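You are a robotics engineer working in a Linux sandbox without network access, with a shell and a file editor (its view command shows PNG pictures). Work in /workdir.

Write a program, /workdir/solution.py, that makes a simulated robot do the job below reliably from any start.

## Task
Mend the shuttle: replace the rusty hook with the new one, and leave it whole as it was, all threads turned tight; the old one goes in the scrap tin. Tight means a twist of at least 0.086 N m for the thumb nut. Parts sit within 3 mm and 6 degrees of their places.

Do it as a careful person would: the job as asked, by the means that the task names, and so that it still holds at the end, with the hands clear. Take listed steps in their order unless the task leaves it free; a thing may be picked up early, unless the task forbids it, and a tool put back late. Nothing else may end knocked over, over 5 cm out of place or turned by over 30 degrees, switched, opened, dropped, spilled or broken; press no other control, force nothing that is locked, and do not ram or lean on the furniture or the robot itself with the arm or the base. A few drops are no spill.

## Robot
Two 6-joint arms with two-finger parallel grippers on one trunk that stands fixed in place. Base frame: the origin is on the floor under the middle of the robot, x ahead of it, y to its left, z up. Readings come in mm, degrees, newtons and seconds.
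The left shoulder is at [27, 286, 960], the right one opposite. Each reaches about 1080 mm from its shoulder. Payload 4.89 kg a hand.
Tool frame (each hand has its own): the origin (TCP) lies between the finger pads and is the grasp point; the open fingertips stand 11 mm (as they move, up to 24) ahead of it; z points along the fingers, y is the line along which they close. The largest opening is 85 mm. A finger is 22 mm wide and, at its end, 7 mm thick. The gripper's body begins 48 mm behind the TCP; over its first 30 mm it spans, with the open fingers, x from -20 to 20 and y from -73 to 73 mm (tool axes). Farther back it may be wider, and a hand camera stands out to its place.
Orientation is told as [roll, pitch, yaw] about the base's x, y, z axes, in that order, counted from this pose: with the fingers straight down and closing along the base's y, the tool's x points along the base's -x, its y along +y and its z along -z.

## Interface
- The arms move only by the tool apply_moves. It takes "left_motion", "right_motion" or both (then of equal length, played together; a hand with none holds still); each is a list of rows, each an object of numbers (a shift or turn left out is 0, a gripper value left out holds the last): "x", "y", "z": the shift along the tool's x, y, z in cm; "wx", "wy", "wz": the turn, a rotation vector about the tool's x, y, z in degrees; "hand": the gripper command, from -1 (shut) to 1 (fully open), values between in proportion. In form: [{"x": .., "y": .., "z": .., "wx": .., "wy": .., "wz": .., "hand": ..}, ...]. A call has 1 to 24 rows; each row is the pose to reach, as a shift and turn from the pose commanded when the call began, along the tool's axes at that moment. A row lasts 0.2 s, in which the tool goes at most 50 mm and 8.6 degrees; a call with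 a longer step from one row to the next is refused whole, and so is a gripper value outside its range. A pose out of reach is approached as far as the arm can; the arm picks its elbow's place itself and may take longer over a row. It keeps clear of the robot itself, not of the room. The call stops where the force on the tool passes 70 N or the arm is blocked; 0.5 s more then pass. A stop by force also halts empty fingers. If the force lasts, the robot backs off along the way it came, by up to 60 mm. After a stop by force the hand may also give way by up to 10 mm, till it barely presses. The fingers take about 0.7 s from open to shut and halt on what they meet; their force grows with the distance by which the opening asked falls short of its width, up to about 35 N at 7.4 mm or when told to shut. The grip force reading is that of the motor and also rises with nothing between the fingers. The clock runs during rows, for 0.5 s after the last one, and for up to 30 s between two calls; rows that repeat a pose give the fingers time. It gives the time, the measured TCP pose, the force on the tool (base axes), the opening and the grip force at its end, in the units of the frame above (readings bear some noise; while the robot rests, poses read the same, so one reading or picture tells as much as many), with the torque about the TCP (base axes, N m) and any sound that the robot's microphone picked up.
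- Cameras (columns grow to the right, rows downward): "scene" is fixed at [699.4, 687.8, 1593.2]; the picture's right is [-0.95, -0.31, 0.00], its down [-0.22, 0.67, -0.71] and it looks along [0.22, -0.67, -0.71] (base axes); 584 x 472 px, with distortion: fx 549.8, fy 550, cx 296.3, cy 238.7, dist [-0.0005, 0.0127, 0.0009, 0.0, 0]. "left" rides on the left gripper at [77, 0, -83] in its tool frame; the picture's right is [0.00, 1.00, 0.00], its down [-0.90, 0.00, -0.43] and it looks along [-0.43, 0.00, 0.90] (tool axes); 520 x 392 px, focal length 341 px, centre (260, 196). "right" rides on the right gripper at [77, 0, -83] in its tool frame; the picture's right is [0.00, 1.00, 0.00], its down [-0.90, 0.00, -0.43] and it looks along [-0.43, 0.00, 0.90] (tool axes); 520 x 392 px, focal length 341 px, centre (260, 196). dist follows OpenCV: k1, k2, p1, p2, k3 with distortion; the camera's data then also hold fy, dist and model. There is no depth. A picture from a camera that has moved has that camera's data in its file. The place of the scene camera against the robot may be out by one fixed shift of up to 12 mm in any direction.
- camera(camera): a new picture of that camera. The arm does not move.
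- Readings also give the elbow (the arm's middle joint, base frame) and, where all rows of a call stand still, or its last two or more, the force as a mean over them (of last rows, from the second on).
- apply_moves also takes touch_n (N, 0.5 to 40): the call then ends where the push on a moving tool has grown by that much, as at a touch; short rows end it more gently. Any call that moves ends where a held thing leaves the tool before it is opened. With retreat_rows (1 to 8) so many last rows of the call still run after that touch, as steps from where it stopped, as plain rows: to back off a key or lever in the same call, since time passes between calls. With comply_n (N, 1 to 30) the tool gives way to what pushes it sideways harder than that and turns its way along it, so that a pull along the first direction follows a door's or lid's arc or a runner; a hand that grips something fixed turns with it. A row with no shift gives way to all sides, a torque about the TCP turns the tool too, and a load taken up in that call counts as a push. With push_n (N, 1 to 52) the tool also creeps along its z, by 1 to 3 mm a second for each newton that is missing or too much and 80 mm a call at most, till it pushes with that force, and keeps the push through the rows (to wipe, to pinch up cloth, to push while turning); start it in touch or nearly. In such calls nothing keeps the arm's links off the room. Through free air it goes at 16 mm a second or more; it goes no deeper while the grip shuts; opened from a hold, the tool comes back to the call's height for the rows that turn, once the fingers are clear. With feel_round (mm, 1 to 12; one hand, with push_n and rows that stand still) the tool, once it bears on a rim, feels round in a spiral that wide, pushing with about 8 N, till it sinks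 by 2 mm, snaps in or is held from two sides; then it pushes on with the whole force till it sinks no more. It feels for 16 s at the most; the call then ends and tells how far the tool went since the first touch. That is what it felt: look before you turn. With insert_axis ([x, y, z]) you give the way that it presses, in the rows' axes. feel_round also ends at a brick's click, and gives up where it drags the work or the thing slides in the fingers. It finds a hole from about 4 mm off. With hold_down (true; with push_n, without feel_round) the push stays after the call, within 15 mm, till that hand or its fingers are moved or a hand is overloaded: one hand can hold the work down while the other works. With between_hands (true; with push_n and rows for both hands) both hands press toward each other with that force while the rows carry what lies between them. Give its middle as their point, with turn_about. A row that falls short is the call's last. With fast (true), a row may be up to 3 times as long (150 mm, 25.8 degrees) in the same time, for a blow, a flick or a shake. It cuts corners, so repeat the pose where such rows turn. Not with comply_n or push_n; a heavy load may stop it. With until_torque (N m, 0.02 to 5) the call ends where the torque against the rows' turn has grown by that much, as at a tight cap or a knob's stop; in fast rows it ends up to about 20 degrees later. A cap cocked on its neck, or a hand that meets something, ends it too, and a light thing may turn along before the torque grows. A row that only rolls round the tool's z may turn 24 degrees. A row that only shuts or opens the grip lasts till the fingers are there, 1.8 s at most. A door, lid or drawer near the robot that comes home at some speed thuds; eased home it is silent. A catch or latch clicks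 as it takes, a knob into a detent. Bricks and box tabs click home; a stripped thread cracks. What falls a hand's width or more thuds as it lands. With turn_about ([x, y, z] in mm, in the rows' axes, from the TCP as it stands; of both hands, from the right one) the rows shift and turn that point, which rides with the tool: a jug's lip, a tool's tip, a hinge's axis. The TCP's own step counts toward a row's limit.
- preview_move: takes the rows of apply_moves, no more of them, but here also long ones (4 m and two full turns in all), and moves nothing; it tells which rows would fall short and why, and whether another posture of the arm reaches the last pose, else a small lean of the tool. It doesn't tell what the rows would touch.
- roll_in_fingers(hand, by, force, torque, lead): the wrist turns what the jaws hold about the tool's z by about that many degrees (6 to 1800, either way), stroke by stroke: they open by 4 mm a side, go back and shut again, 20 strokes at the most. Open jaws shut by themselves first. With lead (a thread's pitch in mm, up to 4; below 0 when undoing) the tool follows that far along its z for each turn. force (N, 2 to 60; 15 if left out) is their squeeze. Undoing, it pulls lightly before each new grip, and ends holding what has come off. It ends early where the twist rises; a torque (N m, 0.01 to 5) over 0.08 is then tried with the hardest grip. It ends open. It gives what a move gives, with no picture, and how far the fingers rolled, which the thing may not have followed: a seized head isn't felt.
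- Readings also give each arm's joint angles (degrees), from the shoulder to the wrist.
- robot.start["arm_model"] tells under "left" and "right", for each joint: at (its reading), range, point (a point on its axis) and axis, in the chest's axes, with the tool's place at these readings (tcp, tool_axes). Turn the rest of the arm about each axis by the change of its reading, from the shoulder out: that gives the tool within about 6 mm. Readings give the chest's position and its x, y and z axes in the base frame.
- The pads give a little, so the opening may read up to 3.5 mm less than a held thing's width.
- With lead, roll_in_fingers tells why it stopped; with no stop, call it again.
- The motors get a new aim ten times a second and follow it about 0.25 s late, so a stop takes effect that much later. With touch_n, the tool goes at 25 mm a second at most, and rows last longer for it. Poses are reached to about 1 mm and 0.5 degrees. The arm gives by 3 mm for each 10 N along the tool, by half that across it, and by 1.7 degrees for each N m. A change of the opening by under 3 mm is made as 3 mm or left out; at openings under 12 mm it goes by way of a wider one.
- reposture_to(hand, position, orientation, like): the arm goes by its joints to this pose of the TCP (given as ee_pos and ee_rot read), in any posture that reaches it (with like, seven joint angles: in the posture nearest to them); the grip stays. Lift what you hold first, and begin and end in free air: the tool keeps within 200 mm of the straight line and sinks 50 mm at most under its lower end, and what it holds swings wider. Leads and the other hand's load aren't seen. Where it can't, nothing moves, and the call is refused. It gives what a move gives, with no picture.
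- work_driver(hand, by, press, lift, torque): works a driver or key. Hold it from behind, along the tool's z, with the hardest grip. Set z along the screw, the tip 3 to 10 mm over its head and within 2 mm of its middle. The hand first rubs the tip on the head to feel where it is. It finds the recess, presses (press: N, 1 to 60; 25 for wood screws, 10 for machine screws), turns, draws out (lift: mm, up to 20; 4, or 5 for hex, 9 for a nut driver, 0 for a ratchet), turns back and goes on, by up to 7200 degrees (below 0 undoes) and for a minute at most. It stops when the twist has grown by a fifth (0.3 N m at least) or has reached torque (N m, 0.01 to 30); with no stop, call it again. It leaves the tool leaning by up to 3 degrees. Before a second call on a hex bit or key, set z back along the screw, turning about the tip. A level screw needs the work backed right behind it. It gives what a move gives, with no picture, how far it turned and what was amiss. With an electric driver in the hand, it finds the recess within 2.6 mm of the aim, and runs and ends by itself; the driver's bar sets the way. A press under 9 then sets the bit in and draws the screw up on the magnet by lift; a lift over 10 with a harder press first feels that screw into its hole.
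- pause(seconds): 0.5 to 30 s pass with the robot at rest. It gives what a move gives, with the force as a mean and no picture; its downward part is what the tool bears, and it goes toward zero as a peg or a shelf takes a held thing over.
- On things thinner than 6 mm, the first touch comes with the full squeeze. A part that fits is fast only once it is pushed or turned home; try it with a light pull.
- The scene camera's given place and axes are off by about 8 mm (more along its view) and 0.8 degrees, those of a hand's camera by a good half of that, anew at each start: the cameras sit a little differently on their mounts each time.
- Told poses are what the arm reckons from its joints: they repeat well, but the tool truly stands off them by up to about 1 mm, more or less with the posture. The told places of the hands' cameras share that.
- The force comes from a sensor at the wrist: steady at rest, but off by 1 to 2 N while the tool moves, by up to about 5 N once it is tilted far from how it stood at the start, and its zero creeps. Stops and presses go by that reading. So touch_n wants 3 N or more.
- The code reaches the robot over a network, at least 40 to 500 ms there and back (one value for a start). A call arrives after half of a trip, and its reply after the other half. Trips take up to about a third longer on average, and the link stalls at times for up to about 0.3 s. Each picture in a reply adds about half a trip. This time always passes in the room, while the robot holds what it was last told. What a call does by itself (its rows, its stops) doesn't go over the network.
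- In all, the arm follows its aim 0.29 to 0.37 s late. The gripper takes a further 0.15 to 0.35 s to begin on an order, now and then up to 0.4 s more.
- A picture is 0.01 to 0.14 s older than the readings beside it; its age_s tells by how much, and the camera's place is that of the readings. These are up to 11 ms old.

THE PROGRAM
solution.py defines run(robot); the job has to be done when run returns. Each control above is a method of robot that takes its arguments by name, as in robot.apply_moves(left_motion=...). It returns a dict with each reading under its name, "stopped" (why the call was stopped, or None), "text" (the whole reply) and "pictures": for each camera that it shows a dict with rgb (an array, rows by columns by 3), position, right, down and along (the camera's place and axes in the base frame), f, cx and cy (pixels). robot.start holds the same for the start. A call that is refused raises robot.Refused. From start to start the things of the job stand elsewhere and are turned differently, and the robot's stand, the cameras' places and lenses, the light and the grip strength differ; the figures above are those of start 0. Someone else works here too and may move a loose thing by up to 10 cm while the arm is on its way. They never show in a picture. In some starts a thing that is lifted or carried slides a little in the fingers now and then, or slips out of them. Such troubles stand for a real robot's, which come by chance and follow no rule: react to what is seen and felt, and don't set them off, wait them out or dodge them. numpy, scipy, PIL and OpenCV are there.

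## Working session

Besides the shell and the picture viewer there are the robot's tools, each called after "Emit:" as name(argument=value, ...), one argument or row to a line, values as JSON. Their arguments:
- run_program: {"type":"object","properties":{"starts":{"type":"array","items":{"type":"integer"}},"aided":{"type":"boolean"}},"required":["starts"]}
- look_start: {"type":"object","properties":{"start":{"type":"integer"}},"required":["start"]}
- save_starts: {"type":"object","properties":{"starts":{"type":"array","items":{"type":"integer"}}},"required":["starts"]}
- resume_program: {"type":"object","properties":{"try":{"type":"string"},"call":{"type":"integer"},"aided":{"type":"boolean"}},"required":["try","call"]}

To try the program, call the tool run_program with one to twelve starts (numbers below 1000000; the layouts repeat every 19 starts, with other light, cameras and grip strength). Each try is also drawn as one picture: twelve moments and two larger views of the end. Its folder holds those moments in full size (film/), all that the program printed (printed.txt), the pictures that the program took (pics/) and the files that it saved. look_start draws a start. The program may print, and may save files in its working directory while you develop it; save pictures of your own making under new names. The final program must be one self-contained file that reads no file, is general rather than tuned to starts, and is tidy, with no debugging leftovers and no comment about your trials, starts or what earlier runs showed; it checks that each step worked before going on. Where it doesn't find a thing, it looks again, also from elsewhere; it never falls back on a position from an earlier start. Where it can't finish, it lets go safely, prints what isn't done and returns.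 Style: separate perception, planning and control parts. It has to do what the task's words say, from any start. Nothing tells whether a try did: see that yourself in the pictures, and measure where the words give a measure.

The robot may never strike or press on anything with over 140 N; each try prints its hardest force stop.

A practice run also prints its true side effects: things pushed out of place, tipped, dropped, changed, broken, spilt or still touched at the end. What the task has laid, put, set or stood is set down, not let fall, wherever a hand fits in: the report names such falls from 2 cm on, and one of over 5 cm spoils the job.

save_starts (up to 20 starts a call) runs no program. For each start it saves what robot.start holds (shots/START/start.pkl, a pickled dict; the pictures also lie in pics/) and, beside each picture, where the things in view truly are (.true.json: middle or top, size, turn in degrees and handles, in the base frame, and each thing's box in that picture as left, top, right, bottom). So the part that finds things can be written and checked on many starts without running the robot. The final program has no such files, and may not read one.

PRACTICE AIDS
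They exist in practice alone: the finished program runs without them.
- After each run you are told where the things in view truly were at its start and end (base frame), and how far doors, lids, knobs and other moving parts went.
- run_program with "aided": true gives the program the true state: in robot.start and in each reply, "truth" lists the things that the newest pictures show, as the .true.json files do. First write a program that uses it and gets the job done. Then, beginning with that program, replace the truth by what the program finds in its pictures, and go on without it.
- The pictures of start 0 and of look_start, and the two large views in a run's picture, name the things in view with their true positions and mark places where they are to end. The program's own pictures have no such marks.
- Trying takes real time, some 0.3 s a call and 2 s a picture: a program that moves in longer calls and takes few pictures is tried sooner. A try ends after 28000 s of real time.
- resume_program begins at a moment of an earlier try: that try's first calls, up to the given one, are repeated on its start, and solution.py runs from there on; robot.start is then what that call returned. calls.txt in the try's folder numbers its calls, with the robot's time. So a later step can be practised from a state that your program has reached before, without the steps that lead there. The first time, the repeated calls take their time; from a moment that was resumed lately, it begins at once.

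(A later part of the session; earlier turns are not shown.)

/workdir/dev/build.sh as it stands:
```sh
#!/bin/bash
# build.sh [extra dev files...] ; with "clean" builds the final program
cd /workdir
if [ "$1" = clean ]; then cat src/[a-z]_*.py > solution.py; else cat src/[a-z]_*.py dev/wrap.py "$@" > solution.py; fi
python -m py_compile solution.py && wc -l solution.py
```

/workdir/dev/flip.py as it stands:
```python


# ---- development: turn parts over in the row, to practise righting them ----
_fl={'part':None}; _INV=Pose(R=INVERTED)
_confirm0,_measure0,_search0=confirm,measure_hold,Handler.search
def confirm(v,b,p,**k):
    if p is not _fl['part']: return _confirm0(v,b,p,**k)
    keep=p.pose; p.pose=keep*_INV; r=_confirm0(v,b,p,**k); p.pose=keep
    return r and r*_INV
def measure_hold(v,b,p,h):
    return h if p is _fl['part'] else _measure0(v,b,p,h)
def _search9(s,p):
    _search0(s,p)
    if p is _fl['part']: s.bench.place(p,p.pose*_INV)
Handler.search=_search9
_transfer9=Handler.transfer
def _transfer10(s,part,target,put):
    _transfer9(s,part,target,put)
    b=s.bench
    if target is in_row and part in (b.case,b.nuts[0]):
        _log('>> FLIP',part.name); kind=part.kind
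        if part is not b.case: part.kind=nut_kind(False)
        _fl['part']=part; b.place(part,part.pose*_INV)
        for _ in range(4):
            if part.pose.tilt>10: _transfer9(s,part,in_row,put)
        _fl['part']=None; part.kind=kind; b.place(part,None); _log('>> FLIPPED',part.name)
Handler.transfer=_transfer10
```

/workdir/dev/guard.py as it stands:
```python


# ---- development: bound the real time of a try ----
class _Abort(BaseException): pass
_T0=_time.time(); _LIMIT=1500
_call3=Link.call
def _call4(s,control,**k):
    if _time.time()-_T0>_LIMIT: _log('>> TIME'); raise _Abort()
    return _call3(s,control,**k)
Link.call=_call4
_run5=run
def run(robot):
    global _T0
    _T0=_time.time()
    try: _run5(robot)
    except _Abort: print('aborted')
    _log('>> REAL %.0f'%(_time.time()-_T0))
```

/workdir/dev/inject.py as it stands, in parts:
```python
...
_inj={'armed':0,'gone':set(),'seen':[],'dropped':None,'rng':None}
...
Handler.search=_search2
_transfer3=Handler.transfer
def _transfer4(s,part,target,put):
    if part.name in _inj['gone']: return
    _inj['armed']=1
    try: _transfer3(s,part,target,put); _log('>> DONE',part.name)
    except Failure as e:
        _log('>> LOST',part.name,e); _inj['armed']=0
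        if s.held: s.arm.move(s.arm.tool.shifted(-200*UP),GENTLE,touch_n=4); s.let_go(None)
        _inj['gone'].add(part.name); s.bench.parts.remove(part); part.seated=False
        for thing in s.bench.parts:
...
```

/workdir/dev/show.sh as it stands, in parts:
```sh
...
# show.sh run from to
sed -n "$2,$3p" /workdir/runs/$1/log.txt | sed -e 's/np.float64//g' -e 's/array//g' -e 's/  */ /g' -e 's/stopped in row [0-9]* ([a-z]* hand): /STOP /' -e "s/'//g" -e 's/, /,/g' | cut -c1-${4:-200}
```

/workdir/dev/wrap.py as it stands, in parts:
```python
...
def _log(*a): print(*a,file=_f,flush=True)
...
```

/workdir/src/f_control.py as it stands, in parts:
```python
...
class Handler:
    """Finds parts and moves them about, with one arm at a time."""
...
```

Emit:
run_program(
  starts=[142,143,144],
  aided=true,
)

```text
start 142: the program ran to its end; ended at 1436 s after 404 calls; force stops 0; side effects: none; picture: runs/027_start142/film.png
truly, at the start (base frame, mm): new hook middle [916.0, 49.0, 747.0], turned 160.0 degrees; shuttle cover middle [795.0, -100.0, 850.0], turned -90.0 degrees; scrap tin top [806.0, 128.0, 744.0], turned -178.0 degrees; scrap tin middle [806.0, 128.0, 751.0], turned -178.0 degrees
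truly, at the end (base frame, mm): new hook middle [795.0, -100.0, 841.0], turned -90.0 degrees; race ring middle [795.0, -100.0, 843.0], turned -89.0 degrees; wound bobbin middle [642.0, 19.0, 746.0], turned -68.0 degrees; thumb nut middle [795.0, -62.0, 853.0], turned -117.0 degrees; thumb nut middle [642.0, -18.0, 746.0], turned 67.0 degrees; shuttle cover middle [642.0, -310.0, 760.0], turned -90.0 degrees; rusty hook middle [805.0, 127.0, 751.0], turned -105.0 degrees; scrap tin top [806.0, 128.0, 744.0], turned -178.0 degrees; cream sewing machine middle [864.0, -240.0, 807.0], turned -90.0 degrees; scrap tin middle [806.0, 128.0, 751.0], turned -178.0 degrees
aborted

start 143: the program ran to its end; ended at 1442 s after 429 calls; force stops 0; side effects: race nut1 is still touched; picture: runs/027_start143/film.png
truly, at the start (base frame, mm): new hook middle [781.0, 107.0, 747.0], turned -151.0 degrees; shuttle cover middle [745.0, -150.0, 850.0], turned -90.0 degrees; scrap tin top [827.0, 231.0, 744.0], turned -67.0 degrees; scrap tin middle [827.0, 231.0, 751.0], turned -67.0 degrees
truly, at the end (base frame, mm): new hook middle [745.0, -150.0, 841.0], turned -92.0 degrees; race ring middle [745.0, -151.0, 843.0], turned -91.0 degrees; wound bobbin middle [593.0, -29.0, 746.0], turned -68.0 degrees; thumb nut middle [745.0, -112.0, 853.0], turned -114.0 degrees; thumb nut middle [591.0, -68.0, 746.0], turned 67.0 degrees; bobbin case middle [592.0, 21.0, 748.0], turned 148.0 degrees; shuttle cover middle [592.0, -360.0, 760.0], turned -90.0 degrees; rusty hook middle [828.0, 232.0, 751.0], turned -105.0 degrees; scrap tin top [827.0, 231.0, 744.0], turned -67.0 degrees; cream sewing machine middle [814.0, -290.0, 807.0], turned -90.0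 degrees; scrap tin middle [827.0, 231.0, 751.0], turned -67.0 degrees
bobbin case: it doesn't stand where it was put
aborted

start 144: the program ran to its end; ended at 1447 s after 412 calls; force stops 0; side effects: race ring is still touched; picture: runs/027_start144/film.png
truly, at the start (base frame, mm): new hook middle [786.0, 84.0, 747.0], turned -92.0 degrees; shuttle cover middle [695.0, -50.0, 850.0], turned -90.0 degrees; scrap tin top [676.0, 230.0, 744.0], turned -86.0 degrees; cream sewing machine middle [764.0, -190.0, 807.0], turned -90.0 degrees; scrap tin middle [676.0, 230.0, 751.0], turned -86.0 degrees
truly, at the end (base frame, mm): new hook middle [695.0, -50.0, 841.0], turned -90.0 degrees; race ring middle [695.0, -50.0, 843.0], turned -90.0 degrees; wound bobbin middle [542.0, 70.0, 746.0], turned -67.0 degrees; thumb nut middle [542.0, -9.0, 746.0], turned -68.0 degrees; thumb nut middle [542.0, 31.0, 746.0], turned 22.0 degrees; bobbin case middle [542.0, 117.0, 748.0], turned -102.0 degrees; shuttle cover middle [543.0, -261.0, 760.0], turned -90.0 degrees; rusty hook middle [675.0, 230.0, 751.0], turned -105.0 degrees; scrap tin top [676.0, 230.0, 744.0], turned -86.0 degrees; cream sewing machine middle [764.0, -190.0, 807.0], turned -90.0 degrees; scrap tin middle [676.0, 230.0, 751.0], turned -86.0 degrees
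cover: it isn't between the fingers
inner thumb nut: it isn't between the fingers
aborted
```

```bash
cd /workdir; for s in 142 143 144; do echo "--- $s"; grep -v '^      c[0-9]\|^    v[0-9]' runs/027_start$s/log.txt | sed -n '/>> FLIP /,/== outer thumb nut in_row/p' | grep -v "track_machine\|measure_hold" | sed -e 's/array//g' -e 's/np.float64//g' -e 's/  */ /g' | cut -c1-175; done | head -120
```

```text
--- 142
>> FLIP bobbin case
== bobbin case in_row
 plan_grasp bobbin case ('right', ([643.5, 64.4, 767.9]), ([ 0., -22., 91.]), 37.0) (1.0s)
 confirm bobbin case [643.3 69.9 747.4] y-0.6 t0 sc 0.80 | true [643.0, 70.0, 748.0] y-1 t0 (0.1s)
 confirm bobbin case [643.1 68.1 752.4] y39.6 t90 sc 0.66 | true [643.0, 68.0, 752.0] y89 t90 (0.1s)
== bobbin case in_row
 plan_grasp bobbin case ('right', ([643.1, 74.1, 768.9]), ([-0., 22., 89.]), 37.0) (0.3s)
 confirm bobbin case [643.1 68. 752.4] y78.7 t90 sc 0.53 | true [643.0, 68.0, 752.0] y89 t90 (0.1s)
 confirm bobbin case [642.9 66.8 747.4] y8.8 t180 sc 0.50 | true [643.0, 66.0, 748.0] y-2 t180 (0.1s)
>> FLIPPED bobbin case
== bobbin in_row
 leads bobbin case [643.1 65.6 747.4] y-49.7 t180 0.83; [643.1 64.4 747.4] y-78.7 t0 0.66 | true [643.0, 66.0, 748.0] y-2 t180 (1.8s)
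 leads bobbin case [642.9 65.5 747.4] y-63.1 t180 0.72; [643.4 64.6 747.4] y-72.3 t0 0.59 | true [643.0, 66.0, 748.0] y-2 t180 (3.0s)
 leads bobbin case [643.2 65.4 747.4] y99.2 t180 0.81; [643.8 65.3 747.4] y-166.8 t0 0.62 | true [643.0, 66.0, 748.0] y-2 t180 (0.6s)
 locate bobbin case [643.1 65.5 747.4] y-56.6 t180 0.77 (1.0s)
 plan_grasp bobbin ('right', ([ 795. , -100.6, 874.1]), ([-0., -0., 67.]), 31.6) (0.6s)
 confirm bobbin [ 795.1 -100.2 854.9] y0.1 t0 sc 0.83 | true [795.0, -100.0, 855.0] y0 t0 (0.0s)
 confirm bobbin [642.3 19.3 745.9] y22.6 t0 sc 0.88 | true [642.0, 19.0, 746.0] y22 t0 (0.0s)
== inner thumb nut in_row
 plan_grasp inner thumb nut ('right', ([ 795.1, -138.2, 871.6]), ([-0., -0., 68.]), 29.8) (0.6s)
 confirm inner thumb nut [ 795.1 -138.6 853.9] y0.1 t0 sc 0.83 | true [795.0, -138.0, 853.0] y0 t0 (0.0s)
 confirm inner thumb nut [642.8 -18.6 745.4] y22.6 t0 sc 0.83 | true [642.0, -19.0, 746.0] y23 t0 (0.0s)
>> FLIP inner thumb nut
== inner thumb nut in_row
 plan_grasp inner thumb nut ('right', ([642.8, -29.7, 763.7]), ([ -0., 54., -90.]), 29.8) (0.2s)
 confirm inner thumb nut [642.6 -19.2 745.4] y22.6 t0 sc 0.83 | true [642.0, -19.0, 746.0] y23 t0 (0.1s)
 confirm inner thumb nut [642.7 -20.6 745.9] y0.0 t0 sc 0.77 | true [642.0, -20.0, 746.0] y0 t0 (0.0s)
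== inner thumb nut in_row
 plan_grasp inner thumb nut ('right', ([638.4, -30.8, 764.2]), ([ -0., 54., -112.]), 29.8) (0.2s)
 confirm inner thumb nut [642.6 -20.5 745.9] y0.0 t0 sc 0.75 | true [642.0, -20.0, 746.0] y0 t0 (0.0s)
 confirm inner thumb nut [646.5 -5.6 748.9] y3.2 t90 sc 0.76 | true [646.0, -6.0, 748.0] y90 t90 (0.1s)
== inner thumb nut in_row
 plan_grasp inner thumb nut ('right', ([646.4, -16.5, 768.9]), ([ 0., -15., 90.]), 29.8) (0.2s)
 confirm inner thumb nut [646.7 -6.4 748.9] y0.5 t90 sc 0.50 | true [646.0, -6.0, 748.0] y90 t90 (0.1s)
 confirm inner thumb nut [642.4 -18.9 745.4] y-180.0 t180 sc 0.77 | true [642.0, -18.0, 746.0] y157 t180 (0.1s)
>> FLIPPED inner thumb nut
== outer thumb nut in_row
--- 143
>> FLIP bobbin case
== bobbin case in_row
 plan_grasp bobbin case ('right', ([591.9, 15.2, 767.3]), ([ -0., -15., 92.]), 37.0) (0.9s)
 confirm bobbin case [591.8 20.4 747.2] y-1.1 t0 sc 0.77 | true [592.0, 20.0, 748.0] y-1 t0 (0.1s)
 confirm bobbin case None sc None | true [592.0, 43.0, 748.0] y177 t180 (0.1s)
!! Mishap ("it doesn't stand where it was put",)
 leads bobbin case [591.9 43.5 747.2] y-149.5 t180 0.84; [592.3 43.9 747.2] y-88.5 t0 0.69 | true [592.0, 43.0, 748.0] y177 t180 (2.0s)
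 leads bobbin case [591.7 42.8 747.2] y-89.6 t180 0.75; [592.1 41.9 747.2] y-73.2 t0 0.55 | true [592.0, 43.0, 748.0] y177 t180 (2.6s)
 leads bobbin case [592.4 42.9 747.2] y105.4 t180 0.82; [593.1 42.8 747.2] y2.2 t0 0.62 | true [592.0, 43.0, 748.0] y177 t180 (1.1s)
 locate bobbin case [592.1 42.8 747.2] y115.0 t180 0.76 (1.1s)
 plan_grasp bobbin case ('right', ([592.1, 42.8, 766.3]), ([-0., -0., 70.]), 37.0) (0.1s)
 confirm bobbin case [591.8 42.9 747.2] y120.3 t180 sc 0.67 | true [592.0, 43.0, 748.0] y177 t180 (0.1s)
 confirm bobbin case [591.5 20.7 747.2] y-175.8 t180 sc 0.67 | true [592.0, 21.0, 748.0] y-122 t180 (0.1s)
>> FLIPPED bobbin case
== bobbin in_row
 leads bobbin case [591.5 21.2 747.2] y-128.4 t180 0.84; [591.8 20.2 747.2] y-82.5 t0 0.69 | true [592.0, 21.0, 748.0] y-122 t180 (2.1s)
 leads bobbin case [591.4 20.8 747.2] y-98.5 t180 0.74; [592.1 20. 747.2] y-82.0 t0 0.56 | true [592.0, 21.0, 748.0] y-122 t180 (2.8s)
 leads bobbin case [592.1 20.3 747.2] y-129.9 t180 0.83; [592.8 20.3 747.2] y-9.7 t0 0.67 | true [592.0, 21.0, 748.0] y-122 t180 (1.4s)
 locate bobbin case [591.8 20.4 747.2] y-97.2 t180 0.77 (1.2s)
 plan_grasp bobbin ('right', ([ 744.4, -149.8, 873.9]), ([-0., -0., 67.]), 31.6) (0.5s)
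 confirm bobbin [ 744.8 -149.7 854.7] y-0.1 t0 sc 0.80 | true [745.0, -150.0, 855.0] y0 t0 (0.0s)
 confirm bobbin [592. -29.1 745.7] y22.4 t0 sc 0.81 | true [593.0, -29.0, 746.0] y22 t0 (0.1s)
== inner thumb nut in_row
 plan_grasp inner thumb nut ('right', ([ 744.7, -187.7, 871.5]), ([-0., -0., 67.]), 29.8) (0.5s)
 confirm inner thumb nut [ 744.1 -188.2 853.2] y-0.1 t0 sc 0.80 | true [745.0, -188.0, 853.0] y0 t0 (0.0s)
 confirm inner thumb nut [591.9 -68.8 745.2] y22.4 t0 sc 0.81 | true [592.0, -69.0, 746.0] y22 t0 (0.0s)
>> FLIP inner thumb nut
== inner thumb nut in_row
 plan_grasp inner thumb nut ('right', ([591.8, -79.9, 763.6]), ([ -0., 54., -90.]), 29.8) (0.2s)
 confirm inner thumb nut [592.1 -69.3 745.2] y22.4 t0 sc 0.81 | true [592.0, -69.0, 746.0] y22 t0 (0.0s)
 confirm inner thumb nut [596.3 -54.4 748.7] y-161.8 t90 sc 0.70 | true [597.0, -55.0, 748.0] y97 t90 (0.1s)
== inner thumb nut in_row
 plan_grasp inner thumb nut ('right', ([597.4, -65.2, 768.7]), ([ -0., -15., 96.]), 29.8) (0.5s)
 confirm inner thumb nut [596.4 -54.7 748.7] y5.0 t90 sc 0.63 | true [597.0, -55.0, 748.0] y97 t90 (0.1s)
 confirm inner thumb nut [591.2 -68.3 745.2] y180.0 t180 sc 0.76 | true [592.0, -68.0, 746.0] y157 t180 (0.0s)
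>> FLIPPED inner thumb nut
== outer thumb nut in_row
--- 144
>> FLIP bobbin case
== bobbin case in_row
 plan_grasp bobbin case ('right', ([542.3, 114.5, 767.9]), ([ 0., -22., 91.]), 37.0) (1.1s)
 confirm bobbin case [542.3 119.7 747.4] y-0.4 t0 sc 0.76 | true [542.0, 120.0, 748.0] y0 t0 (0.1s)
 confirm bobbin case [541.6 109.1 752.4] y-33.5 t90 sc 0.57 | true [542.0, 108.0, 752.0] y-89 t90 (0.1s)
== bobbin case in_row
 plan_grasp bobbin case ('right', ([541.6, 115.2, 768.9]), ([ 0., 22., 90.]), 37.0) (0.4s)
 confirm bobbin case [541.3 108.8 752.4] y-161.5 t90 sc 0.47 | true [542.0, 108.0, 752.0] y-89 t90 (0.1s)
 confirm bobbin case [542. 119. 747.4] y11.7 t180 sc 0.56 | true [542.0, 117.0, 748.0] y-12 t180 (0.1s)
>> FLIPPED bobbin case
== bobbin in_row
 leads bobbin case [541.7 117.1 747.4] y73.4 t180 0.80; [541.6 116. 747.4] y115.2 t0 0.65 | true [542.0, 117.0, 748.0] y-12 t180 (1.9s)
 leads bobbin case [541.9 117.2 747.4] y0.3 t180 0.70; [542.6 116.4 747.4] y108.1 t0 0.57 | true [542.0, 117.0, 748.0] y-12 t180 (2.5s)
 leads bobbin case [542. 117.3 747.4] y-31.0 t180 0.80; [542.8 117.3 747.4] y176.0 t0 0.62 | true [542.0, 117.0, 748.0] y-12 t180 (1.5s)
 locate bobbin case [541.9 117.2 747.4] y7.1 t180 0.75 (1.1s)
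 plan_grasp bobbin ('right', ([694.9, -49.7, 874.2]), ([-0., -0., 68.]), 31.6) (0.6s)
 confirm bobbin [694.7 -50. 854.9] y0.1 t0 sc 0.83 | true [695.0, -50.0, 855.0] y0 t0 (0.0s)
 confirm bobbin [542. 70. 745.9] y22.6 t0 sc 0.83 | true [542.0, 70.0, 746.0] y23 t0 (0.1s)
== inner thumb nut in_row
 plan_grasp inner thumb nut ('right', ([694.7, -87.9, 871.7]), ([-0., -0., 68.]), 29.8) (0.8s)
 confirm inner thumb nut [694.5 -87.9 853.4] y0.2 t0 sc 0.78 | true [695.0, -88.0, 853.0] y0 t0 (0.0s)
!! Mishap ("it isn't between the fingers",)
 leads inner thumb nut [693.8 77.6 745.4] y0.5 t0 0.85; [694.4 -10.8 864.4] y0.5 t0 0.62 | true [694.0, 77.0, 746.0] y2 t0 (1.2s)
 leads inner thumb nut [693.7 77.8 745.4] y0.5 t0 0.77; [699.6 -2.1 867.9] y-179.0 t90 0.43 | true [694.0, 77.0, 746.0] y2 t0 (0.9s)
 leads inner thumb nut [693.9 77.9 745.4] y0.5 t0 0.70; [692.8 77.4 748.9] y-96.3 t90 0.31 | true [694.0, 77.0, 746.0] y2 t0 (0.8s)
 locate inner thumb nut [693.8 77.9 745.4] y0.5 t0 0.73 (0.6s)
 plan_grasp inner thumb nut ('right', ([695.6, 82.1, 766.4]), ([ 0., 15., 68.]), 29.8) (1.0s)
 confirm inner thumb nut [694.1 78.1 745.4] y0.5 t0 sc 0.69 | true [694.0, 77.0, 746.0] y2 t0 (0.0s)
 confirm inner thumb nut [541.9 30. 745.4] y22.6 t0 sc 0.70 | true [542.0, 29.0, 746.0] y24 t0 (0.0s)
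>> FLIP inner thumb nut
== inner thumb nut in_row
 plan_grasp inner thumb nut ('right', ([541.9, 18.9, 763.8]), ([ -0., 54., -90.]), 29.8) (0.2s)
 confirm inner thumb nut [541.9 29.7 745.4] y22.6 t0 sc 0.81 | true [542.0, 29.0, 746.0] y24 t0 (0.0s)
 confirm inner thumb nut [552.7 35.7 748.9] y-174.2 t90 sc 0.58 | true [553.0, 35.0, 748.0] y93 t90 (0.1s)
== inner thumb nut in_row
 plan_grasp inner thumb nut ('right', ([552.7, 35.7, 766.9]), ([-0., 0., 94.]), 29.8) (4.4s)
 confirm inner thumb nut [553. 34.5 748.9] y6.5 t90 sc 0.57 | true [553.0, 35.0, 748.0] y93 t90 (0.1s)
 confirm inner thumb nut [541. 39.7 748.9] y0.3 t90 sc 0.61 | true [542.0, 40.0, 748.0] y90 t90 (0.1s)
== inner thumb nut in_row
 plan_grasp inner thumb nut ('right', ([541.2, 28.8, 768.9]), ([ 0., -15., 91.]), 29.8) (0.4s)
 confirm inner thumb nut [541.3 39.8 748.9] y-1.7 t90 sc 0.58 | true [542.0, 40.0, 748.0] y90 t90 (0.1s)
 confirm inner thumb nut [541.2 30.5 745.4] y-179.9 t180 sc 0.78 | true [542.0, 31.0, 746.0] y112 t180 (0.0s)
>> FLIPPED inner thumb nut
```

```bash
cd /workdir; python - <<'E'
s=open('dev/inject.py').read()
i=s.index("_transfer3=Handler.transfer")
s=s[:i]+'''_transfer3=Handler.transfer
def _flipping(s): return int(s.link.robot.start['pictures']['scene']['rgb'].sum())%4==0
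def _transfer4(s,part,target,put):
    _inj['armed']=0 if _flipping(s) else 1
    try: _transfer3(s,part,target,put); _log('>> DONE',part.name)
    except Failure as e:
        _log('>> LOST',part.name,e); _inj['armed']=0; raise
Handler.transfer=_transfer4
'''
open('dev/inject.py','w').write(s)
s=open('dev/flip.py').read().replace("if target is in_row and part in","if _flipping(s) and target is in_row and part in"); open('dev/flip.py','w').write(s)
s=open('dev/guard.py').read().replace("_LIMIT=1500","_LIMIT=3600"); open('dev/guard.py','w').write(s)
E
dev/build.sh dev/inject.py dev/flip.py dev/guard.py
```

```text
2055 solution.py
```

Emit:
run_program(
  starts=[145,146,147,148,149,150,151,152,153,154,155,156],
  aided=true,
)

```text
start 145: the program ran to its end; ended at 1755 s after 615 calls; force stops 0; side effects: none; picture: runs/028_start145/film.png
truly, at the start (base frame, mm): new hook middle [765.0, 90.0, 747.0], turned -135.0 degrees; shuttle cover middle [745.0, -50.0, 850.0], turned -90.0 degrees; scrap tin top [736.0, 319.0, 744.0], turned -69.0 degrees; scrap tin middle [736.0, 319.0, 751.0], turned -69.0 degrees; cream sewing machine middle [814.0, -190.0, 807.0], turned -90.0 degrees
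truly, at the end (base frame, mm): new hook middle [745.0, -50.0, 841.0], turned -90.0 degrees; race ring middle [745.0, -50.0, 843.0], turned -90.0 degrees; wound bobbin middle [593.0, 71.0, 746.0], turned -68.0 degrees; thumb nut middle [605.0, 1.0, 748.0], turned -89.0 degrees; thumb nut middle [593.0, -39.0, 746.0], turned 104.0 degrees; bobbin case middle [592.0, 120.0, 748.0], turned 76.0 degrees; shuttle cover middle [591.0, -260.0, 760.0], turned -90.0 degrees; rusty hook middle [731.0, 306.0, 751.0], turned -135.0 degrees; scrap tin top [736.0, 319.0, 744.0], turned -69.0 degrees; scrap tin middle [736.0, 319.0, 751.0], turned -69.0 degrees
bobbin case: it doesn't stand where it was put
bobbin: it isn't between the fingers
race ring: it isn't between the fingers
outer thumb nut: it isn't between the fingers
outer thumb nut: it slides past its thread, so it is upside down
outer thumb nut: it isn't between the fingers
outer thumb nut: it slides past its thread, so it is upside down
Stopped: the outer thumb nut couldn't be put in its place. Not done: fit the outer thumb nut, fit the inner thumb nut, fit the bobbin, fit the bobbin case, fit the cover.

start 146: the program crashed; ended at 741 s after 213 calls; force stops 0; side effects: none; picture: runs/028_start146/film.png
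truly, at the start (base frame, mm): new hook middle [813.0, -43.0, 747.0], turned 93.0 degrees; shuttle cover middle [745.0, -150.0, 850.0], turned -90.0 degrees; scrap tin top [826.0, 198.0, 744.0], turned -122.0 degrees; cream sewing machine middle [814.0, -290.0, 807.0], turned -90.0 degrees; scrap tin middle [826.0, 198.0, 751.0], turned -122.0 degrees
truly, at the end (base frame, mm): new hook middle [813.0, -43.0, 747.0], turned 93.0 degrees; race ring middle [745.0, -150.0, 843.0], turned -90.0 degrees; wound bobbin middle [745.0, -150.0, 855.0], turned -90.0 degrees; thumb nut middle [745.0, -112.0, 853.0], turned -90.0 degrees; thumb nut middle [745.0, -188.0, 853.0], turned -90.0 degrees; bobbin case middle [744.0, -86.0, 748.0], turned -59.0 degrees; shuttle cover middle [592.0, -360.0, 760.0], turned -90.0 degrees; rusty hook middle [745.0, -150.0, 841.0], turned -90.0 degrees; scrap tin top [826.0, 198.0, 744.0], turned -122.0 degrees; cream sewing machine middle [814.0, -290.0, 807.0], turned -90.0 degrees; scrap tin middle [826.0, 198.0, 751.0], turned -122.0 degrees
bobbin case: it isn't between the fingers
bobbin case: it isn't between the fingers
Traceback (most recent call last):
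  File "solution.py", line 2053, in run
    try: _run5(robot)
         ~~~~~^^^^^^^
  File "solution.py", line 1952, in run
    try: _run(robot)
         ~~~~^^^^^^^
  File "solution.py", line 1883, in run
    steps[0][1]()
    ~~~~~~~~~~~^^
  File "solution.py", line 2029, in _transfer10
    _transfer9(s,part,target,put)
    ~~~~~~~~~~^^^^^^^^^^^^^^^^^^^
  File "solution.py", line 2008, in _transfer4
    try: _transfer3(s,part,target,put); _log('>> DONE',part.name)
         ~~~~~~~~~~^^^^^^^^^^^^^^^^^^^
  File "solution.py", line 1937, in _transfer2
    def _transfer2(s,part,landing,put): _log('== %s %s'%(part.name,landing.__name__)); return _transfer(s,part,landing,put)
                                                                                              ~~~~~~~~~^^^^^^^^^^^^^^^^^^^^
  File "solution.py", line 1722, in transfer
    self.take(self.approach(part, target))
              ~~~~~~~~~~~~~^^^^^^^^^^^^^^
  File "solution.py", line 1585, in approach
    grasp, planned = plan_grasp(bench, part, target, self.arm.side), part.pose
                     ~~~~~~~~~~^^^^^^^^^^^^^^^^^^^^^^^^^^^^^^^^^^^^
  File "solution.py", line 1927, in g
    t=_time.process_time(); r=f(*a,**k); _log('   ',name,fmt(r,*a),'(%.1fs)'%(_time.process_time()-t)); return r
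                              ~^^^^^^^^
  File "solution.py", line 1133, in plan_grasp
    if part.pose.p[2] < bench.level + 20 and terrain.overlap(part.pose(part.kind.points), -2.0) > 70:
       ^^^^^^^^^^^
AttributeError: 'NoneType' object has no attribute 'p'

start 147: the program ran to its end; ended at 1971 s after 605 calls; force stops 0; side effects: none; picture: runs/028_start147/film.png
truly, at the start (base frame, mm): new hook middle [822.0, 51.0, 747.0], turned -36.0 degrees; shuttle cover middle [695.0, -100.0, 850.0], turned -90.0 degrees; scrap tin top [680.0, 195.0, 744.0], turned -71.0 degrees; cream sewing machine middle [764.0, -240.0, 807.0], turned -90.0 degrees; scrap tin middle [680.0, 195.0, 751.0], turned -71.0 degrees
truly, at the end (base frame, mm): new hook middle [695.0, -100.0, 841.0], turned -89.0 degrees; shuttle cover middle [695.0, -100.0, 850.0], turned -90.0 degrees; rusty hook middle [680.0, 193.0, 751.0], turned -54.0 degrees; scrap tin top [680.0, 195.0, 744.0], turned -71.0 degrees; cream sewing machine middle [764.0, -240.0, 807.0], turned -90.0 degrees; scrap tin middle [680.0, 195.0, 751.0], turned -71.0 degrees
bobbin case: it isn't between the fingers
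bobbin: it isn't between the fingers
inner thumb nut: it isn't between the fingers
outer thumb nut: it isn't between the fingers
outer thumb nut: it isn't between the fingers
race ring: it isn't between the fingers
rusty hook: it isn't between the fingers
new hook: it isn't between the fingers
bobbin case: it isn't between the fingers
The shuttle is mended, and the rusty hook is in the tin.

start 148: the program ran to its end; ended at 168 s after 53 calls; force stops 0; side effects: none; picture: runs/028_start148/film.png
truly, at the start (base frame, mm): new hook middle [888.0, -35.0, 747.0], turned -121.0 degrees; shuttle cover middle [845.0, -150.0, 850.0], turned -90.0 degrees; scrap tin top [798.0, 10.0, 744.0], turned -85.0 degrees; cream sewing machine middle [914.0, -290.0, 807.0], turned -90.0 degrees; scrap tin middle [798.0, 10.0, 751.0], turned -85.0 degrees
truly, at the end (base frame, mm): new hook middle [888.0, -35.0, 747.0], turned -121.0 degrees; race ring middle [845.0, -150.0, 843.0], turned -90.0 degrees; thumb nut middle [845.0, -112.0, 853.0], turned -90.0 degrees; thumb nut middle [845.0, -188.0, 853.0], turned -90.0 degrees; bobbin case middle [845.0, -150.0, 857.0], turned -90.0 degrees; shuttle cover middle [965.0, -35.0, 761.0], turned -96.0 degrees; scrap tin top [798.0, 10.0, 744.0], turned -85.0 degrees
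cover: it isn't between the fingers
Stopped: no hand can get at the cover. Not done: take off the cover, measure the open shuttle, take off the bobbin case, take off the bobbin, take off the inner thumb nut, take off the outer thumb nut, take off the race ring, put the rusty hook in the tin, look at the new hook, fit the new hook, line up the hook's beak, fit the race ring, fit the outer thumb nut, fit the inner thumb nut, fit the bobbin, fit the bobbin case, fit the cover.

start 149: the program ran to its end; ended at 1145 s after 329 calls; force stops 0; side effects: none; picture: runs/028_start149/film.png
truly, at the start (base frame, mm): new hook middle [878.0, 141.0, 747.0], turned -48.0 degrees; shuttle cover middle [845.0, -100.0, 850.0], turned -90.0 degrees; scrap tin top [821.0, 31.0, 744.0], turned -14.0 degrees; cream sewing machine middle [914.0, -240.0, 807.0], turned -90.0 degrees
truly, at the end (base frame, mm): new hook middle [878.0, 141.0, 747.0], turned -48.0 degrees; race ring middle [845.0, -100.0, 843.0], turned -90.0 degrees; wound bobbin middle [940.0, -38.0, 749.0], turned 36.0 degrees; thumb nut middle [845.0, -62.0, 853.0], turned -90.0 degrees; thumb nut middle [845.0, -138.0, 853.0], turned -90.0 degrees; bobbin case middle [692.0, 68.0, 748.0], turned -139.0 degrees; shuttle cover middle [693.0, -242.0, 760.0], turned -101.0 degrees; rusty hook middle [845.0, -100.0, 841.0], turned -90.0 degrees; scrap tin top [796.0, 14.0, 744.0], turned -25.0 degrees
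cover: it isn't between the fingers
cover: it isn't between the fingers
bobbin case: it isn't between the fingers
bobbin: it isn't between the fingers
Stopped: no hand can get at the bobbin. Not done: take off the bobbin, take off the inner thumb nut, take off the outer thumb nut, take off the race ring, put the rusty hook in the tin, look at the new hook, fit the new hook, line up the hook's beak, fit the race ring, fit the outer thumb nut, fit the inner thumb nut, fit the bobbin, fit the bobbin case, fit the cover.

start 150: the program ran to its end; ended at 2642 s after 787 calls; force stops 0; side effects: none; picture: runs/028_start150/film.png
truly, at the start (base frame, mm): new hook middle [796.0, 125.0, 747.0], turned 126.0 degrees; shuttle cover middle [745.0, -50.0, 850.0], turned -90.0 degrees; scrap tin top [907.0, 171.0, 744.0], turned -96.0 degrees
truly, at the end (base frame, mm): new hook middle [745.0, -50.0, 841.0], turned -89.0 degrees; race ring middle [745.0, -50.0, 843.0], turned -90.0 degrees; wound bobbin middle [745.0, -50.0, 855.0], turned -23.0 degrees; thumb nut middle [744.0, -12.0, 853.0], turned 49.0 degrees; thumb nut middle [745.0, -88.0, 853.0], turned -163.0 degrees; bobbin case middle [745.0, -50.0, 857.0], turned -91.0 degrees; shuttle cover middle [590.0, -266.0, 760.0], turned -59.0 degrees; rusty hook middle [909.0, 172.0, 751.0], turned -82.0 degrees; scrap tin top [908.0, 171.0, 744.0], turned -96.0 degrees
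cover: it isn't between the fingers
bobbin: it isn't between the fingers
inner thumb nut: it isn't between the fingers
outer thumb nut: it isn't between the fingers
race ring: it isn't between the fingers
rusty hook: it isn't between the fingers
new hook: it isn't between the fingers
race ring: it isn't between the fingers
outer thumb nut: it doesn't turn tight
inner thumb nut: it isn't between the fingers
bobbin: it isn't between the fingers
cover: the hand met something on its way
cover: the place isn't free
cover: the hand met something on its way
cover: the place isn't free
cover: the place isn't free
cover: the place isn't free
cover: the place isn't free
cover: the place isn't free
cover: the place isn't free
cover: the place isn't free
cover: the place isn't free
Stopped: the cover couldn't be put in its place. Not done: fit the cover.

start 151: the program crashed; ended at 531 s after 187 calls; force stops 0; side effects: shuttle bobbin on the floor; picture: runs/028_start151/film.png
truly, at the start (base frame, mm): new hook middle [976.0, 117.0, 747.0], turned 111.0 degrees; shuttle cover middle [795.0, -50.0, 850.0], turned -90.0 degrees; scrap tin top [812.0, 162.0, 744.0], turned -41.0 degrees; scrap tin middle [812.0, 162.0, 751.0], turned -41.0 degrees; cream sewing machine middle [864.0, -190.0, 807.0], turned -90.0 degrees
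truly, at the end (base frame, mm): new hook middle [976.0, 117.0, 747.0], turned 111.0 degrees; race ring middle [795.0, -50.0, 843.0], turned -90.0 degrees; thumb nut middle [795.0, -12.0, 853.0], turned -90.0 degrees; thumb nut middle [795.0, -88.0, 853.0], turned -90.0 degrees; bobbin case middle [643.0, 14.0, 748.0], turned 90.0 degrees; shuttle cover middle [642.0, -250.0, 792.0], turned -89.0 degrees; rusty hook middle [795.0, -50.0, 841.0], turned -90.0 degrees; scrap tin top [812.0, 162.0, 744.0], turned -40.0 degrees; cream sewing machine middle [864.0, -190.0, 807.0], turned -90.0 degrees; scrap tin middle [812.0, 162.0, 751.0], turned -40.0 degrees
cover: it isn't between the fingers
bobbin case: it isn't between the fingers
bobbin: it isn't between the fingers
Traceback (most recent call last):
  File "solution.py", line 2053, in run
    try: _run5(robot)
         ~~~~~^^^^^^^
  File "solution.py", line 1952, in run
    try: _run(robot)
         ~~~~^^^^^^^
  File "solution.py", line 1883, in run
    steps[0][1]()
    ~~~~~~~~~~~^^
  File "solution.py", line 2029, in _transfer10
    _transfer9(s,part,target,put)
    ~~~~~~~~~~^^^^^^^^^^^^^^^^^^^
  File "solution.py", line 2008, in _transfer4
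    try: _transfer3(s,part,target,put); _log('>> DONE',part.name)
         ~~~~~~~~~~^^^^^^^^^^^^^^^^^^^
  File "solution.py", line 1937, in _transfer2
    def _transfer2(s,part,landing,put): _log('== %s %s'%(part.name,landing.__name__)); return _transfer(s,part,landing,put)
                                                                                              ~~~~~~~~~^^^^^^^^^^^^^^^^^^^^
  File "solution.py", line 1722, in transfer
    self.take(self.approach(part, target))
              ~~~~~~~~~~~~~^^^^^^^^^^^^^^
  File "solution.py", line 1585, in approach
    grasp, planned = plan_grasp(bench, part, target, self.arm.side), part.pose
                     ~~~~~~~~~~^^^^^^^^^^^^^^^^^^^^^^^^^^^^^^^^^^^^
  File "solution.py", line 1927, in g
    t=_time.process_time(); r=f(*a,**k); _log('   ',name,fmt(r,*a),'(%.1fs)'%(_time.process_time()-t)); return r
                              ~^^^^^^^^
  File "solution.py", line 1133, in plan_grasp
    if part.pose.p[2] < bench.level + 20 and terrain.overlap(part.pose(part.kind.points), -2.0) > 70:
       ^^^^^^^^^^^
AttributeError: 'NoneType' object has no attribute 'p'

start 152: the program ran to its end; ended at 1227 s after 306 calls; force stops 0; side effects: bobbin case on the floor; picture: runs/028_start152/film.png
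truly, at the start (base frame, mm): new hook middle [948.0, 235.0, 747.0], turned -19.0 degrees; shuttle cover middle [845.0, -50.0, 850.0], turned -90.0 degrees; scrap tin top [802.0, 89.0, 744.0], turned 25.0 degrees
truly, at the end (base frame, mm): new hook middle [948.0, 235.0, 747.0], turned -19.0 degrees; race ring middle [845.0, -50.0, 843.0], turned -90.0 degrees; wound bobbin middle [845.0, -50.0, 855.0], turned -90.0 degrees; thumb nut middle [845.0, -12.0, 853.0], turned -90.0 degrees; thumb nut middle [845.0, -88.0, 853.0], turned -90.0 degrees; shuttle cover middle [686.0, -256.0, 760.0], turned 89.0 degrees; rusty hook middle [845.0, -50.0, 841.0], turned -90.0 degrees; scrap tin top [802.0, 89.0, 744.0], turned 25.0 degrees
cover: it isn't between the fingers
cover: the fingers met something
bobbin case: it isn't between the fingers
bobbin case: it isn't between the fingers
bobbin case: the fingers met something
Stopped: no hand can get at the bobbin case. Not done: take off the bobbin case, take off the bobbin, take off the inner thumb nut, take off the outer thumb nut, take off the race ring, put the rusty hook in the tin, look at the new hook, fit the new hook, line up the hook's beak, fit the race ring, fit the outer thumb nut, fit the inner thumb nut, fit the bobbin, fit the bobbin case, fit the cover.

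start 153: the program ran to its end; ended at 2305 s after 613 calls; force stops 0; side effects: none; picture: runs/028_start153/film.png
truly, at the start (base frame, mm): new hook middle [730.0, 64.0, 747.0], turned -103.0 degrees; shuttle cover middle [695.0, -50.0, 850.0], turned -90.0 degrees; scrap tin top [646.0, 283.0, 744.0], turned -102.0 degrees; scrap tin middle [646.0, 283.0, 751.0], turned -102.0 degrees; leaflet middle [999.0, 301.0, 873.0], turned -84.0 degrees; cream sewing machine middle [764.0, -190.0, 807.0], turned -90.0 degrees
truly, at the end (base frame, mm): new hook middle [695.0, -51.0, 841.0], turned -92.0 degrees; shuttle cover middle [695.0, -50.0, 850.0], turned -90.0 degrees; rusty hook middle [647.0, 284.0, 751.0], turned -90.0 degrees; scrap tin top [646.0, 283.0, 744.0], turned -102.0 degrees; scrap tin middle [646.0, 283.0, 751.0], turned -102.0 degrees; cream sewing machine middle [764.0, -190.0, 807.0], turned -90.0 degrees
inner thumb nut: it slides past its thread, so it is upside down
bobbin case: it isn't between the fingers
The shuttle is mended, and the rusty hook is in the tin.

start 154: the program ran to its end; ended at 2530 s after 770 calls; force stops 0; side effects: none; picture: runs/028_start154/film.png
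truly, at the start (base frame, mm): new hook middle [773.0, -26.0, 747.0], turned 97.0 degrees; shuttle cover middle [695.0, -150.0, 850.0], turned -90.0 degrees; scrap tin top [756.0, 125.0, 744.0], turned -99.0 degrees; cream sewing machine middle [764.0, -290.0, 807.0], turned -90.0 degrees; scrap tin middle [756.0, 125.0, 751.0], turned -99.0 degrees
truly, at the end (base frame, mm): wound bobbin middle [695.0, -150.0, 855.0], turned -157.0 degrees; bobbin case middle [695.0, -150.0, 857.0], turned -90.0 degrees; shuttle cover middle [695.0, -150.0, 850.0], turned -90.0 degrees; rusty hook middle [849.0, 121.0, 751.0], turned -120.0 degrees; scrap tin top [847.0, 121.0, 744.0], turned -93.0 degrees; cream sewing machine middle [764.0, -290.0, 807.0], turned -90.0 degrees
cover: it isn't between the fingers
outer thumb nut: it isn't between the fingers
race ring: it isn't between the fingers
rusty hook: it isn't between the fingers
new hook: it isn't between the fingers
race ring: it isn't between the fingers
outer thumb nut: it isn't between the fingers
bobbin: it isn't between the fingers
cover: it isn't between the fingers
The shuttle is mended, and the rusty hook is in the tin.

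start 155: the program ran to its end; ended at 1991 s after 583 calls; force stops 0; side effects: none; picture: runs/028_start155/film.png
truly, at the start (base frame, mm): new hook middle [822.0, 38.0, 747.0], turned -49.0 degrees; shuttle cover middle [745.0, -100.0, 850.0], turned -90.0 degrees; scrap tin top [758.0, 170.0, 744.0], turned -110.0 degrees; cream sewing machine middle [814.0, -240.0, 807.0], turned -90.0 degrees
truly, at the end (base frame, mm): new hook middle [745.0, -100.0, 841.0], turned -93.0 degrees; shuttle cover middle [745.0, -100.0, 850.0], turned -90.0 degrees; rusty hook middle [758.0, 169.0, 751.0], turned -90.0 degrees; scrap tin top [758.0, 170.0, 744.0], turned -110.0 degrees
cover: it isn't between the fingers
bobbin: it isn't between the fingers
bobbin: it isn't between the fingers
inner thumb nut: it isn't between the fingers
outer thumb nut: it isn't between the fingers
race ring: it isn't between the fingers
new hook: it isn't between the fingers
new hook: it isn't between the fingers
outer thumb nut: it isn't between the fingers
The shuttle is mended, and the rusty hook is in the tin.

start 156: the program ran to its end; ended at 2328 s after 752 calls; force stops 0; side effects: none; picture: runs/028_start156/film.png
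truly, at the start (base frame, mm): new hook middle [971.0, -2.0, 747.0], turned 103.0 degrees; shuttle cover middle [845.0, -150.0, 850.0], turned -90.0 degrees; scrap tin top [832.0, 191.0, 744.0], turned -99.0 degrees
truly, at the end (base frame, mm): new hook middle [845.0, -150.0, 841.0], turned -92.0 degrees; race ring middle [845.0, -150.0, 843.0], turned -90.0 degrees; wound bobbin middle [691.0, -30.0, 746.0], turned -112.0 degrees; thumb nut middle [692.0, -113.0, 746.0], turned -157.0 degrees; thumb nut middle [692.0, -70.0, 746.0], turned 96.0 degrees; shuttle cover middle [688.0, -357.0, 792.0], turned -90.0 degrees; rusty hook middle [831.0, 190.0, 751.0], turned -90.0 degrees; scrap tin top [832.0, 191.0, 744.0], turned -99.0 degrees
cover: it isn't between the fingers
bobbin case: it isn't between the fingers
bobbin: it isn't between the fingers
inner thumb nut: it isn't between the fingers
outer thumb nut: it isn't between the fingers
race ring: it isn't between the fingers
rusty hook: it isn't between the fingers
new hook: it isn't between the fingers
race ring: it isn't between the fingers
outer thumb nut: it isn't between the fingers
outer thumb nut: it slides past its thread, so it is upside down
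outer thumb nut: it doesn't stand where it was put
Stopped: the outer thumb nut couldn't be put in its place. Not done: fit the outer thumb nut, fit the inner thumb nut, fit the bobbin, fit the bobbin case, fit the cover.
```

```bash
cd /workdir; for r in runs/028_*; do echo "--- $r"; grep '^>> \(DROP\|LANDED\|EXTRA\|LOST\|FLIP \)' $r/log.txt | sed -e 's/array//g' -e 's/np.float64//g' -e 's/  */ /g' -e 's/>> //' | awk '/^DROP/{printf "\n%s", $0; next} /^LANDED/{sub(/LANDED [a-z ]*/,""); printf " -> %s", $0; next} {printf "\n%s",$0}' | cut -c1-160; echo; done
```

```text
--- runs/028_start145

FLIP bobbin case
FLIP inner thumb nut
LOST outer thumb nut the outer thumb nut couldn't be put in its place

--- runs/028_start146

DROP bobbin case at [ -0. 72. 139.] -> (([-1., 64., 8.]), 180) found False [ 744.1 -150.1 856.1] y-0.6 t0 views 17 43
EXTRA bobbin case [744.0, -86.0, 748.0] 180 views 44 46

--- runs/028_start147

DROP bobbin case at [ -0. 73. 139.] -> (([ 0., 21., 126.]), 4) found True [694.8 -80.8 867.8] y-1.1 t3 views 17 22
DROP bobbin at [ 0. 127. 51.] -> (([ -0., 129., 5.]), 0) found True [694.9 27.3 747. ] y22.0 t0 views 28 30
DROP inner thumb nut at [ 0. -38. 138.] -> (([ 0., -38., 117.]), 0) found True [ 695. -138.7 858.5] y-0.0 t0 views 36 38
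DROP outer thumb nut at [ 1. 128. 132.] -> (([-14., 130., 5.]), 0) found True [681.2 29.2 746.5] y0.2 t0 views 43 45
DROP race ring at [ 0. 1. 134.] -> (([ 0., -0., 102.]), 0) found True [ 694.9 -100.9 843.9] y0.0 t0 views 55 57
DROP rusty hook at [ 0. -0. 138.] -> (([ 0., 1., 100.]), 0) found True [ 694.6 -101. 842.5] y0.3 t0 views 62 64
DROP new hook at [ 56. 138. 64.] -> (([ 99., 148., 6.]), 0) found True [794.9 46.7 748.5] y-0.1 t0 views 74 76
DROP bobbin case at [ 0. 128. 138.] -> (([ 10., 131., 7.]), 0) found True [705.6 29.9 748.4] y-0.8 t0 views 99 101

--- runs/028_start148

DROP cover at [ 0. 128. 66.] -> (([120., 114., 21.]), 178) found True [965.9 -34.5 762.3] y175.0 t177 views 12 14
LOST cover no hand can get at the cover

--- runs/028_start149

DROP cover at [ 0. 128. 109.] -> (([ 43., 149., 30.]), 24) found True [887.8 49.1 769.3] y34.7 t24 views 12 15
DROP bobbin case at [ 1. 128. 139.] -> (([14., 86., 12.]), 90) found True [857.9 -13. 752. ] y-113.0 t93 views 32 35
DROP bobbin at [ 2. 129. 136.] -> (([95., 62., 9.]), 90) found True [939.9 -37.7 749.3] y-144.2 t91 views 51 57
LOST bobbin no hand can get at the bobbin

--- runs/028_start150

DROP cover at [ -0. 128. 168.] -> (([-44., 187., 30.]), 90) found True [700.8 137.4 768.4] y23.9 t90 views 12 14
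DROP bobbin at [ -0. 91. 136.] -> (([ -3., 20., 118.]), 46) found True [742.7 -29.9 857.7] y21.9 t45 views 26 31
DROP inner thumb nut at [ -0. 73. 137.] -> (([ -0., 18., 114.]), 8) found True [745.3 -31.7 854.7] y0.2 t0 views 37 39
DROP outer thumb nut at [ 0. 37. 140.] -> (([ -0., 38., 118.]), 0) found True [744.8 -11.8 857.7] y78.3 t0 views 45 47
DROP race ring at [ -0. 54. 134.] -> (([ -0., 8., 121.]), 0) found True [745.1 -42. 860.4] y3.5 t1 views 52 54
DROP rusty hook at [ 1. 132. 79.] -> (([ 1., 132., 7.]), 0) found True [745.8 82.6 747.2] y-14.2 t0 views 60 62
DROP new hook at [ -1. 0. 138.] -> (([-18., 45., 109.]), 48) found True [727. -4.7 848.6] y-8.0 t49 views 74 86
DROP race ring at [ 0. 128. 117.] -> (([ 1., 128., 4.]), 0) found True [746.5 77.9 743.7] y6.8 t0 views 97 99
DROP outer thumb nut at [ -0. 38. 125.] -> (([ -1., 38., 115.]), 0) found True [744.8 -12.1 854.7] y44.9 t0 views 106 108
DROP inner thumb nut at [ -1. -39. 135.] -> (([ -5., 15., 114.]), 9) found True [739.8 -34.7 854.2] y-44.9 t0 views 114 116
DROP bobbin at [ 1. -0. 136.] -> (([ -2., 18., 116.]), 90) found True [743.1 -32.1 856.7] y8.3 t90 views 124 127
DROP cover at [-152. -204. 94.]
LOST cover the cover couldn't be put in its place

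--- runs/028_start151

DROP cover at [ -0. 128. 169.] -> (([ 6., 207., 42.]), 180) found True [802. 156.9 782.3] y174.6 t180 views 12 14
DROP bobbin case at [ -1. 73. 138.] -> (([ 0., 19., 120.]), 98) found True [796.3 -31.3 860.2] y2.1 t100 views 22 27
DROP bobbin at [ -1. 109. 137.] -> None found False [975.6 116.8 750.7] y19.4 t7 views 34 39

--- runs/028_start152

DROP cover at [-57. 0. 168.] -> (([ -9., 1., 119.]), 18) found True [835.8 -48.6 857.5] y0.9 t16 views 12 14
DROP bobbin case at [ 2. 73. 139.] -> None found False [932.2 -15.7 862.3] y42.4 t90 views 26 29
LOST bobbin case no hand can get at the bobbin case

--- runs/028_start153

FLIP bobbin case
FLIP inner thumb nut

--- runs/028_start154

DROP cover at [ 0. 0. 141.] -> (([ 0., -0., 111.]), 0) found True [ 695.4 -149.8 850.8] y-2.0 t0 views 12 14
DROP outer thumb nut at [ -0. 128. 132.] -> (([-14., 87., 6.]), 0) found True [680.7 -63.4 745.8] y-0.0 t0 views 30 32
DROP race ring at [ -0. 128. 134.] -> (([-31., 149., 4.]), 180) found True [664.6 -0.7 744.3] y40.4 t0 views 38 40
DROP rusty hook at [ 0. 128. 137.] -> (([ 2., 130., 7.]), 0) found True [697.6 -20.3 747.8] y0.1 t0 views 46 48
DROP new hook at [ -0. 128. 137.] -> (([ 1., 127., 7.]), 0) found True [696.1 -22.6 747.8] y44.9 t0 views 57 59
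DROP race ring at [ 0. 74. 134.] -> (([ -0., 105., 4.]), 180) found True [694.8 -45. 744.3] y8.7 t0 views 70 72
DROP outer thumb nut at [ 0. 128. 132.] -> (([ 5., 131., 6.]), 0) found True [701. -18.9 745.8] y-0.3 t0 views 80 82
DROP inner thumb nut at [ 0. -37. 124.]
DROP bobbin at [ 0. 73. 136.] -> (([-33., 116., 9.]), 90) found False [790. 96.3 752.4] y81.9 t78 views 91 96
EXTRA bobbin [662.0, -34.0, 749.0] 90 views 97 99
DROP cover at [-57. -0. 168.] -> (([-139., -0., 20.]), 0) found True [ 556.2 -149.7 760.3] y1.6 t0 views 132 134

--- runs/028_start155

DROP cover at [ 0. 127. 112.] -> (([ -9., 129., 19.]), 0) found True [736.5 28.8 760.6] y4.6 t0 views 12 14
DROP bobbin at [ -0. 127. 136.] -> (([-1., 81., 5.]), 0) found True [745.1 -19.8 746.7] y22.3 t0 views 25 27
DROP inner thumb nut at [ -0. -39. 138.] -> (([ -1., -37., 117.]), 0) found True [ 745.5 -138.5 858.3] y15.8 t0 views 37 39
DROP outer thumb nut at [ 0. 38. 138.] -> (([ -0., 39., 117.]), 0) found True [745.5 -62.5 858.3] y15.6 t0 views 44 46
DROP race ring at [ 0. 73. 134.] -> (([ -0., 22., 122.]), 5) found True [745.4 -78.1 863.3] y3.3 t6 views 51 53
DROP new hook at [ -0. 55. 137.] -> (([ 4., 98., 6.]), 0) found True [750.2 -3.8 748.2] y45.0 t0 views 66 68
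DROP outer thumb nut at [ -0. 75. 132.] -> (([ 1., 105., 5.]), 0) found True [746.6 4.4 746.2] y0.1 t0 views 86 88

--- runs/028_start156

DROP cover at [ 0. 73. 168.] -> (([ 0., 13., 124.]), 17) found True [ 845.1 -136.3 864.5] y179.1 t163 views 12 15
DROP bobbin case at [ 1. 128. 53.] -> (([-1., 91., 8.]), 180) found True [844.3 -59.7 747.1] y139.3 t180 views 23 25
DROP bobbin at [ 1. 0. 136.] -> (([ -0., -0., 115.]), 0) found True [ 845.4 -150.1 854.6] y0.1 t0 views 31 36
DROP inner thumb nut at [ 1. -39. 140.] -> (([ -0., -38., 118.]), 0) found True [ 845.3 -187.8 857.7] y45.0 t0 views 41 43
DROP outer thumb nut at [ -0. 38. 139.] -> (([ -0., 38., 118.]), 0) found True [ 845. -112.2 857.7] y69.6 t0 views 48 50
DROP race ring at [-33. 128. 82.] -> (([-22., 128., 4.]), 0) found True [823.2 -22. 743.6] y-17.9 t0 views 55 57
DROP rusty hook at [ 0. 128. 59.] -> (([ -1., 127., 7.]), 0) found True [844.1 -21. 747.1] y0.1 t0 views 63 65
DROP new hook at [-110. 131. 71.] -> (([-84., 129., 7.]), 0) found True [761.6 -20.5 747.1] y-127.2 t0 views 74 76
DROP race ring at [ 0. 0. 134.] -> (([ -0., 45., 100.]), 29) found True [ 845.4 -104.6 840.4] y-1.5 t29 views 87 89
DROP outer thumb nut at [ 0. 39. 132.] -> (([-17., 133., 8.]), 90) found True [828.9 -15.4 748.6] y-101.3 t90 views 97 99
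LOST outer thumb nut the outer thumb nut couldn't be put in its place
```

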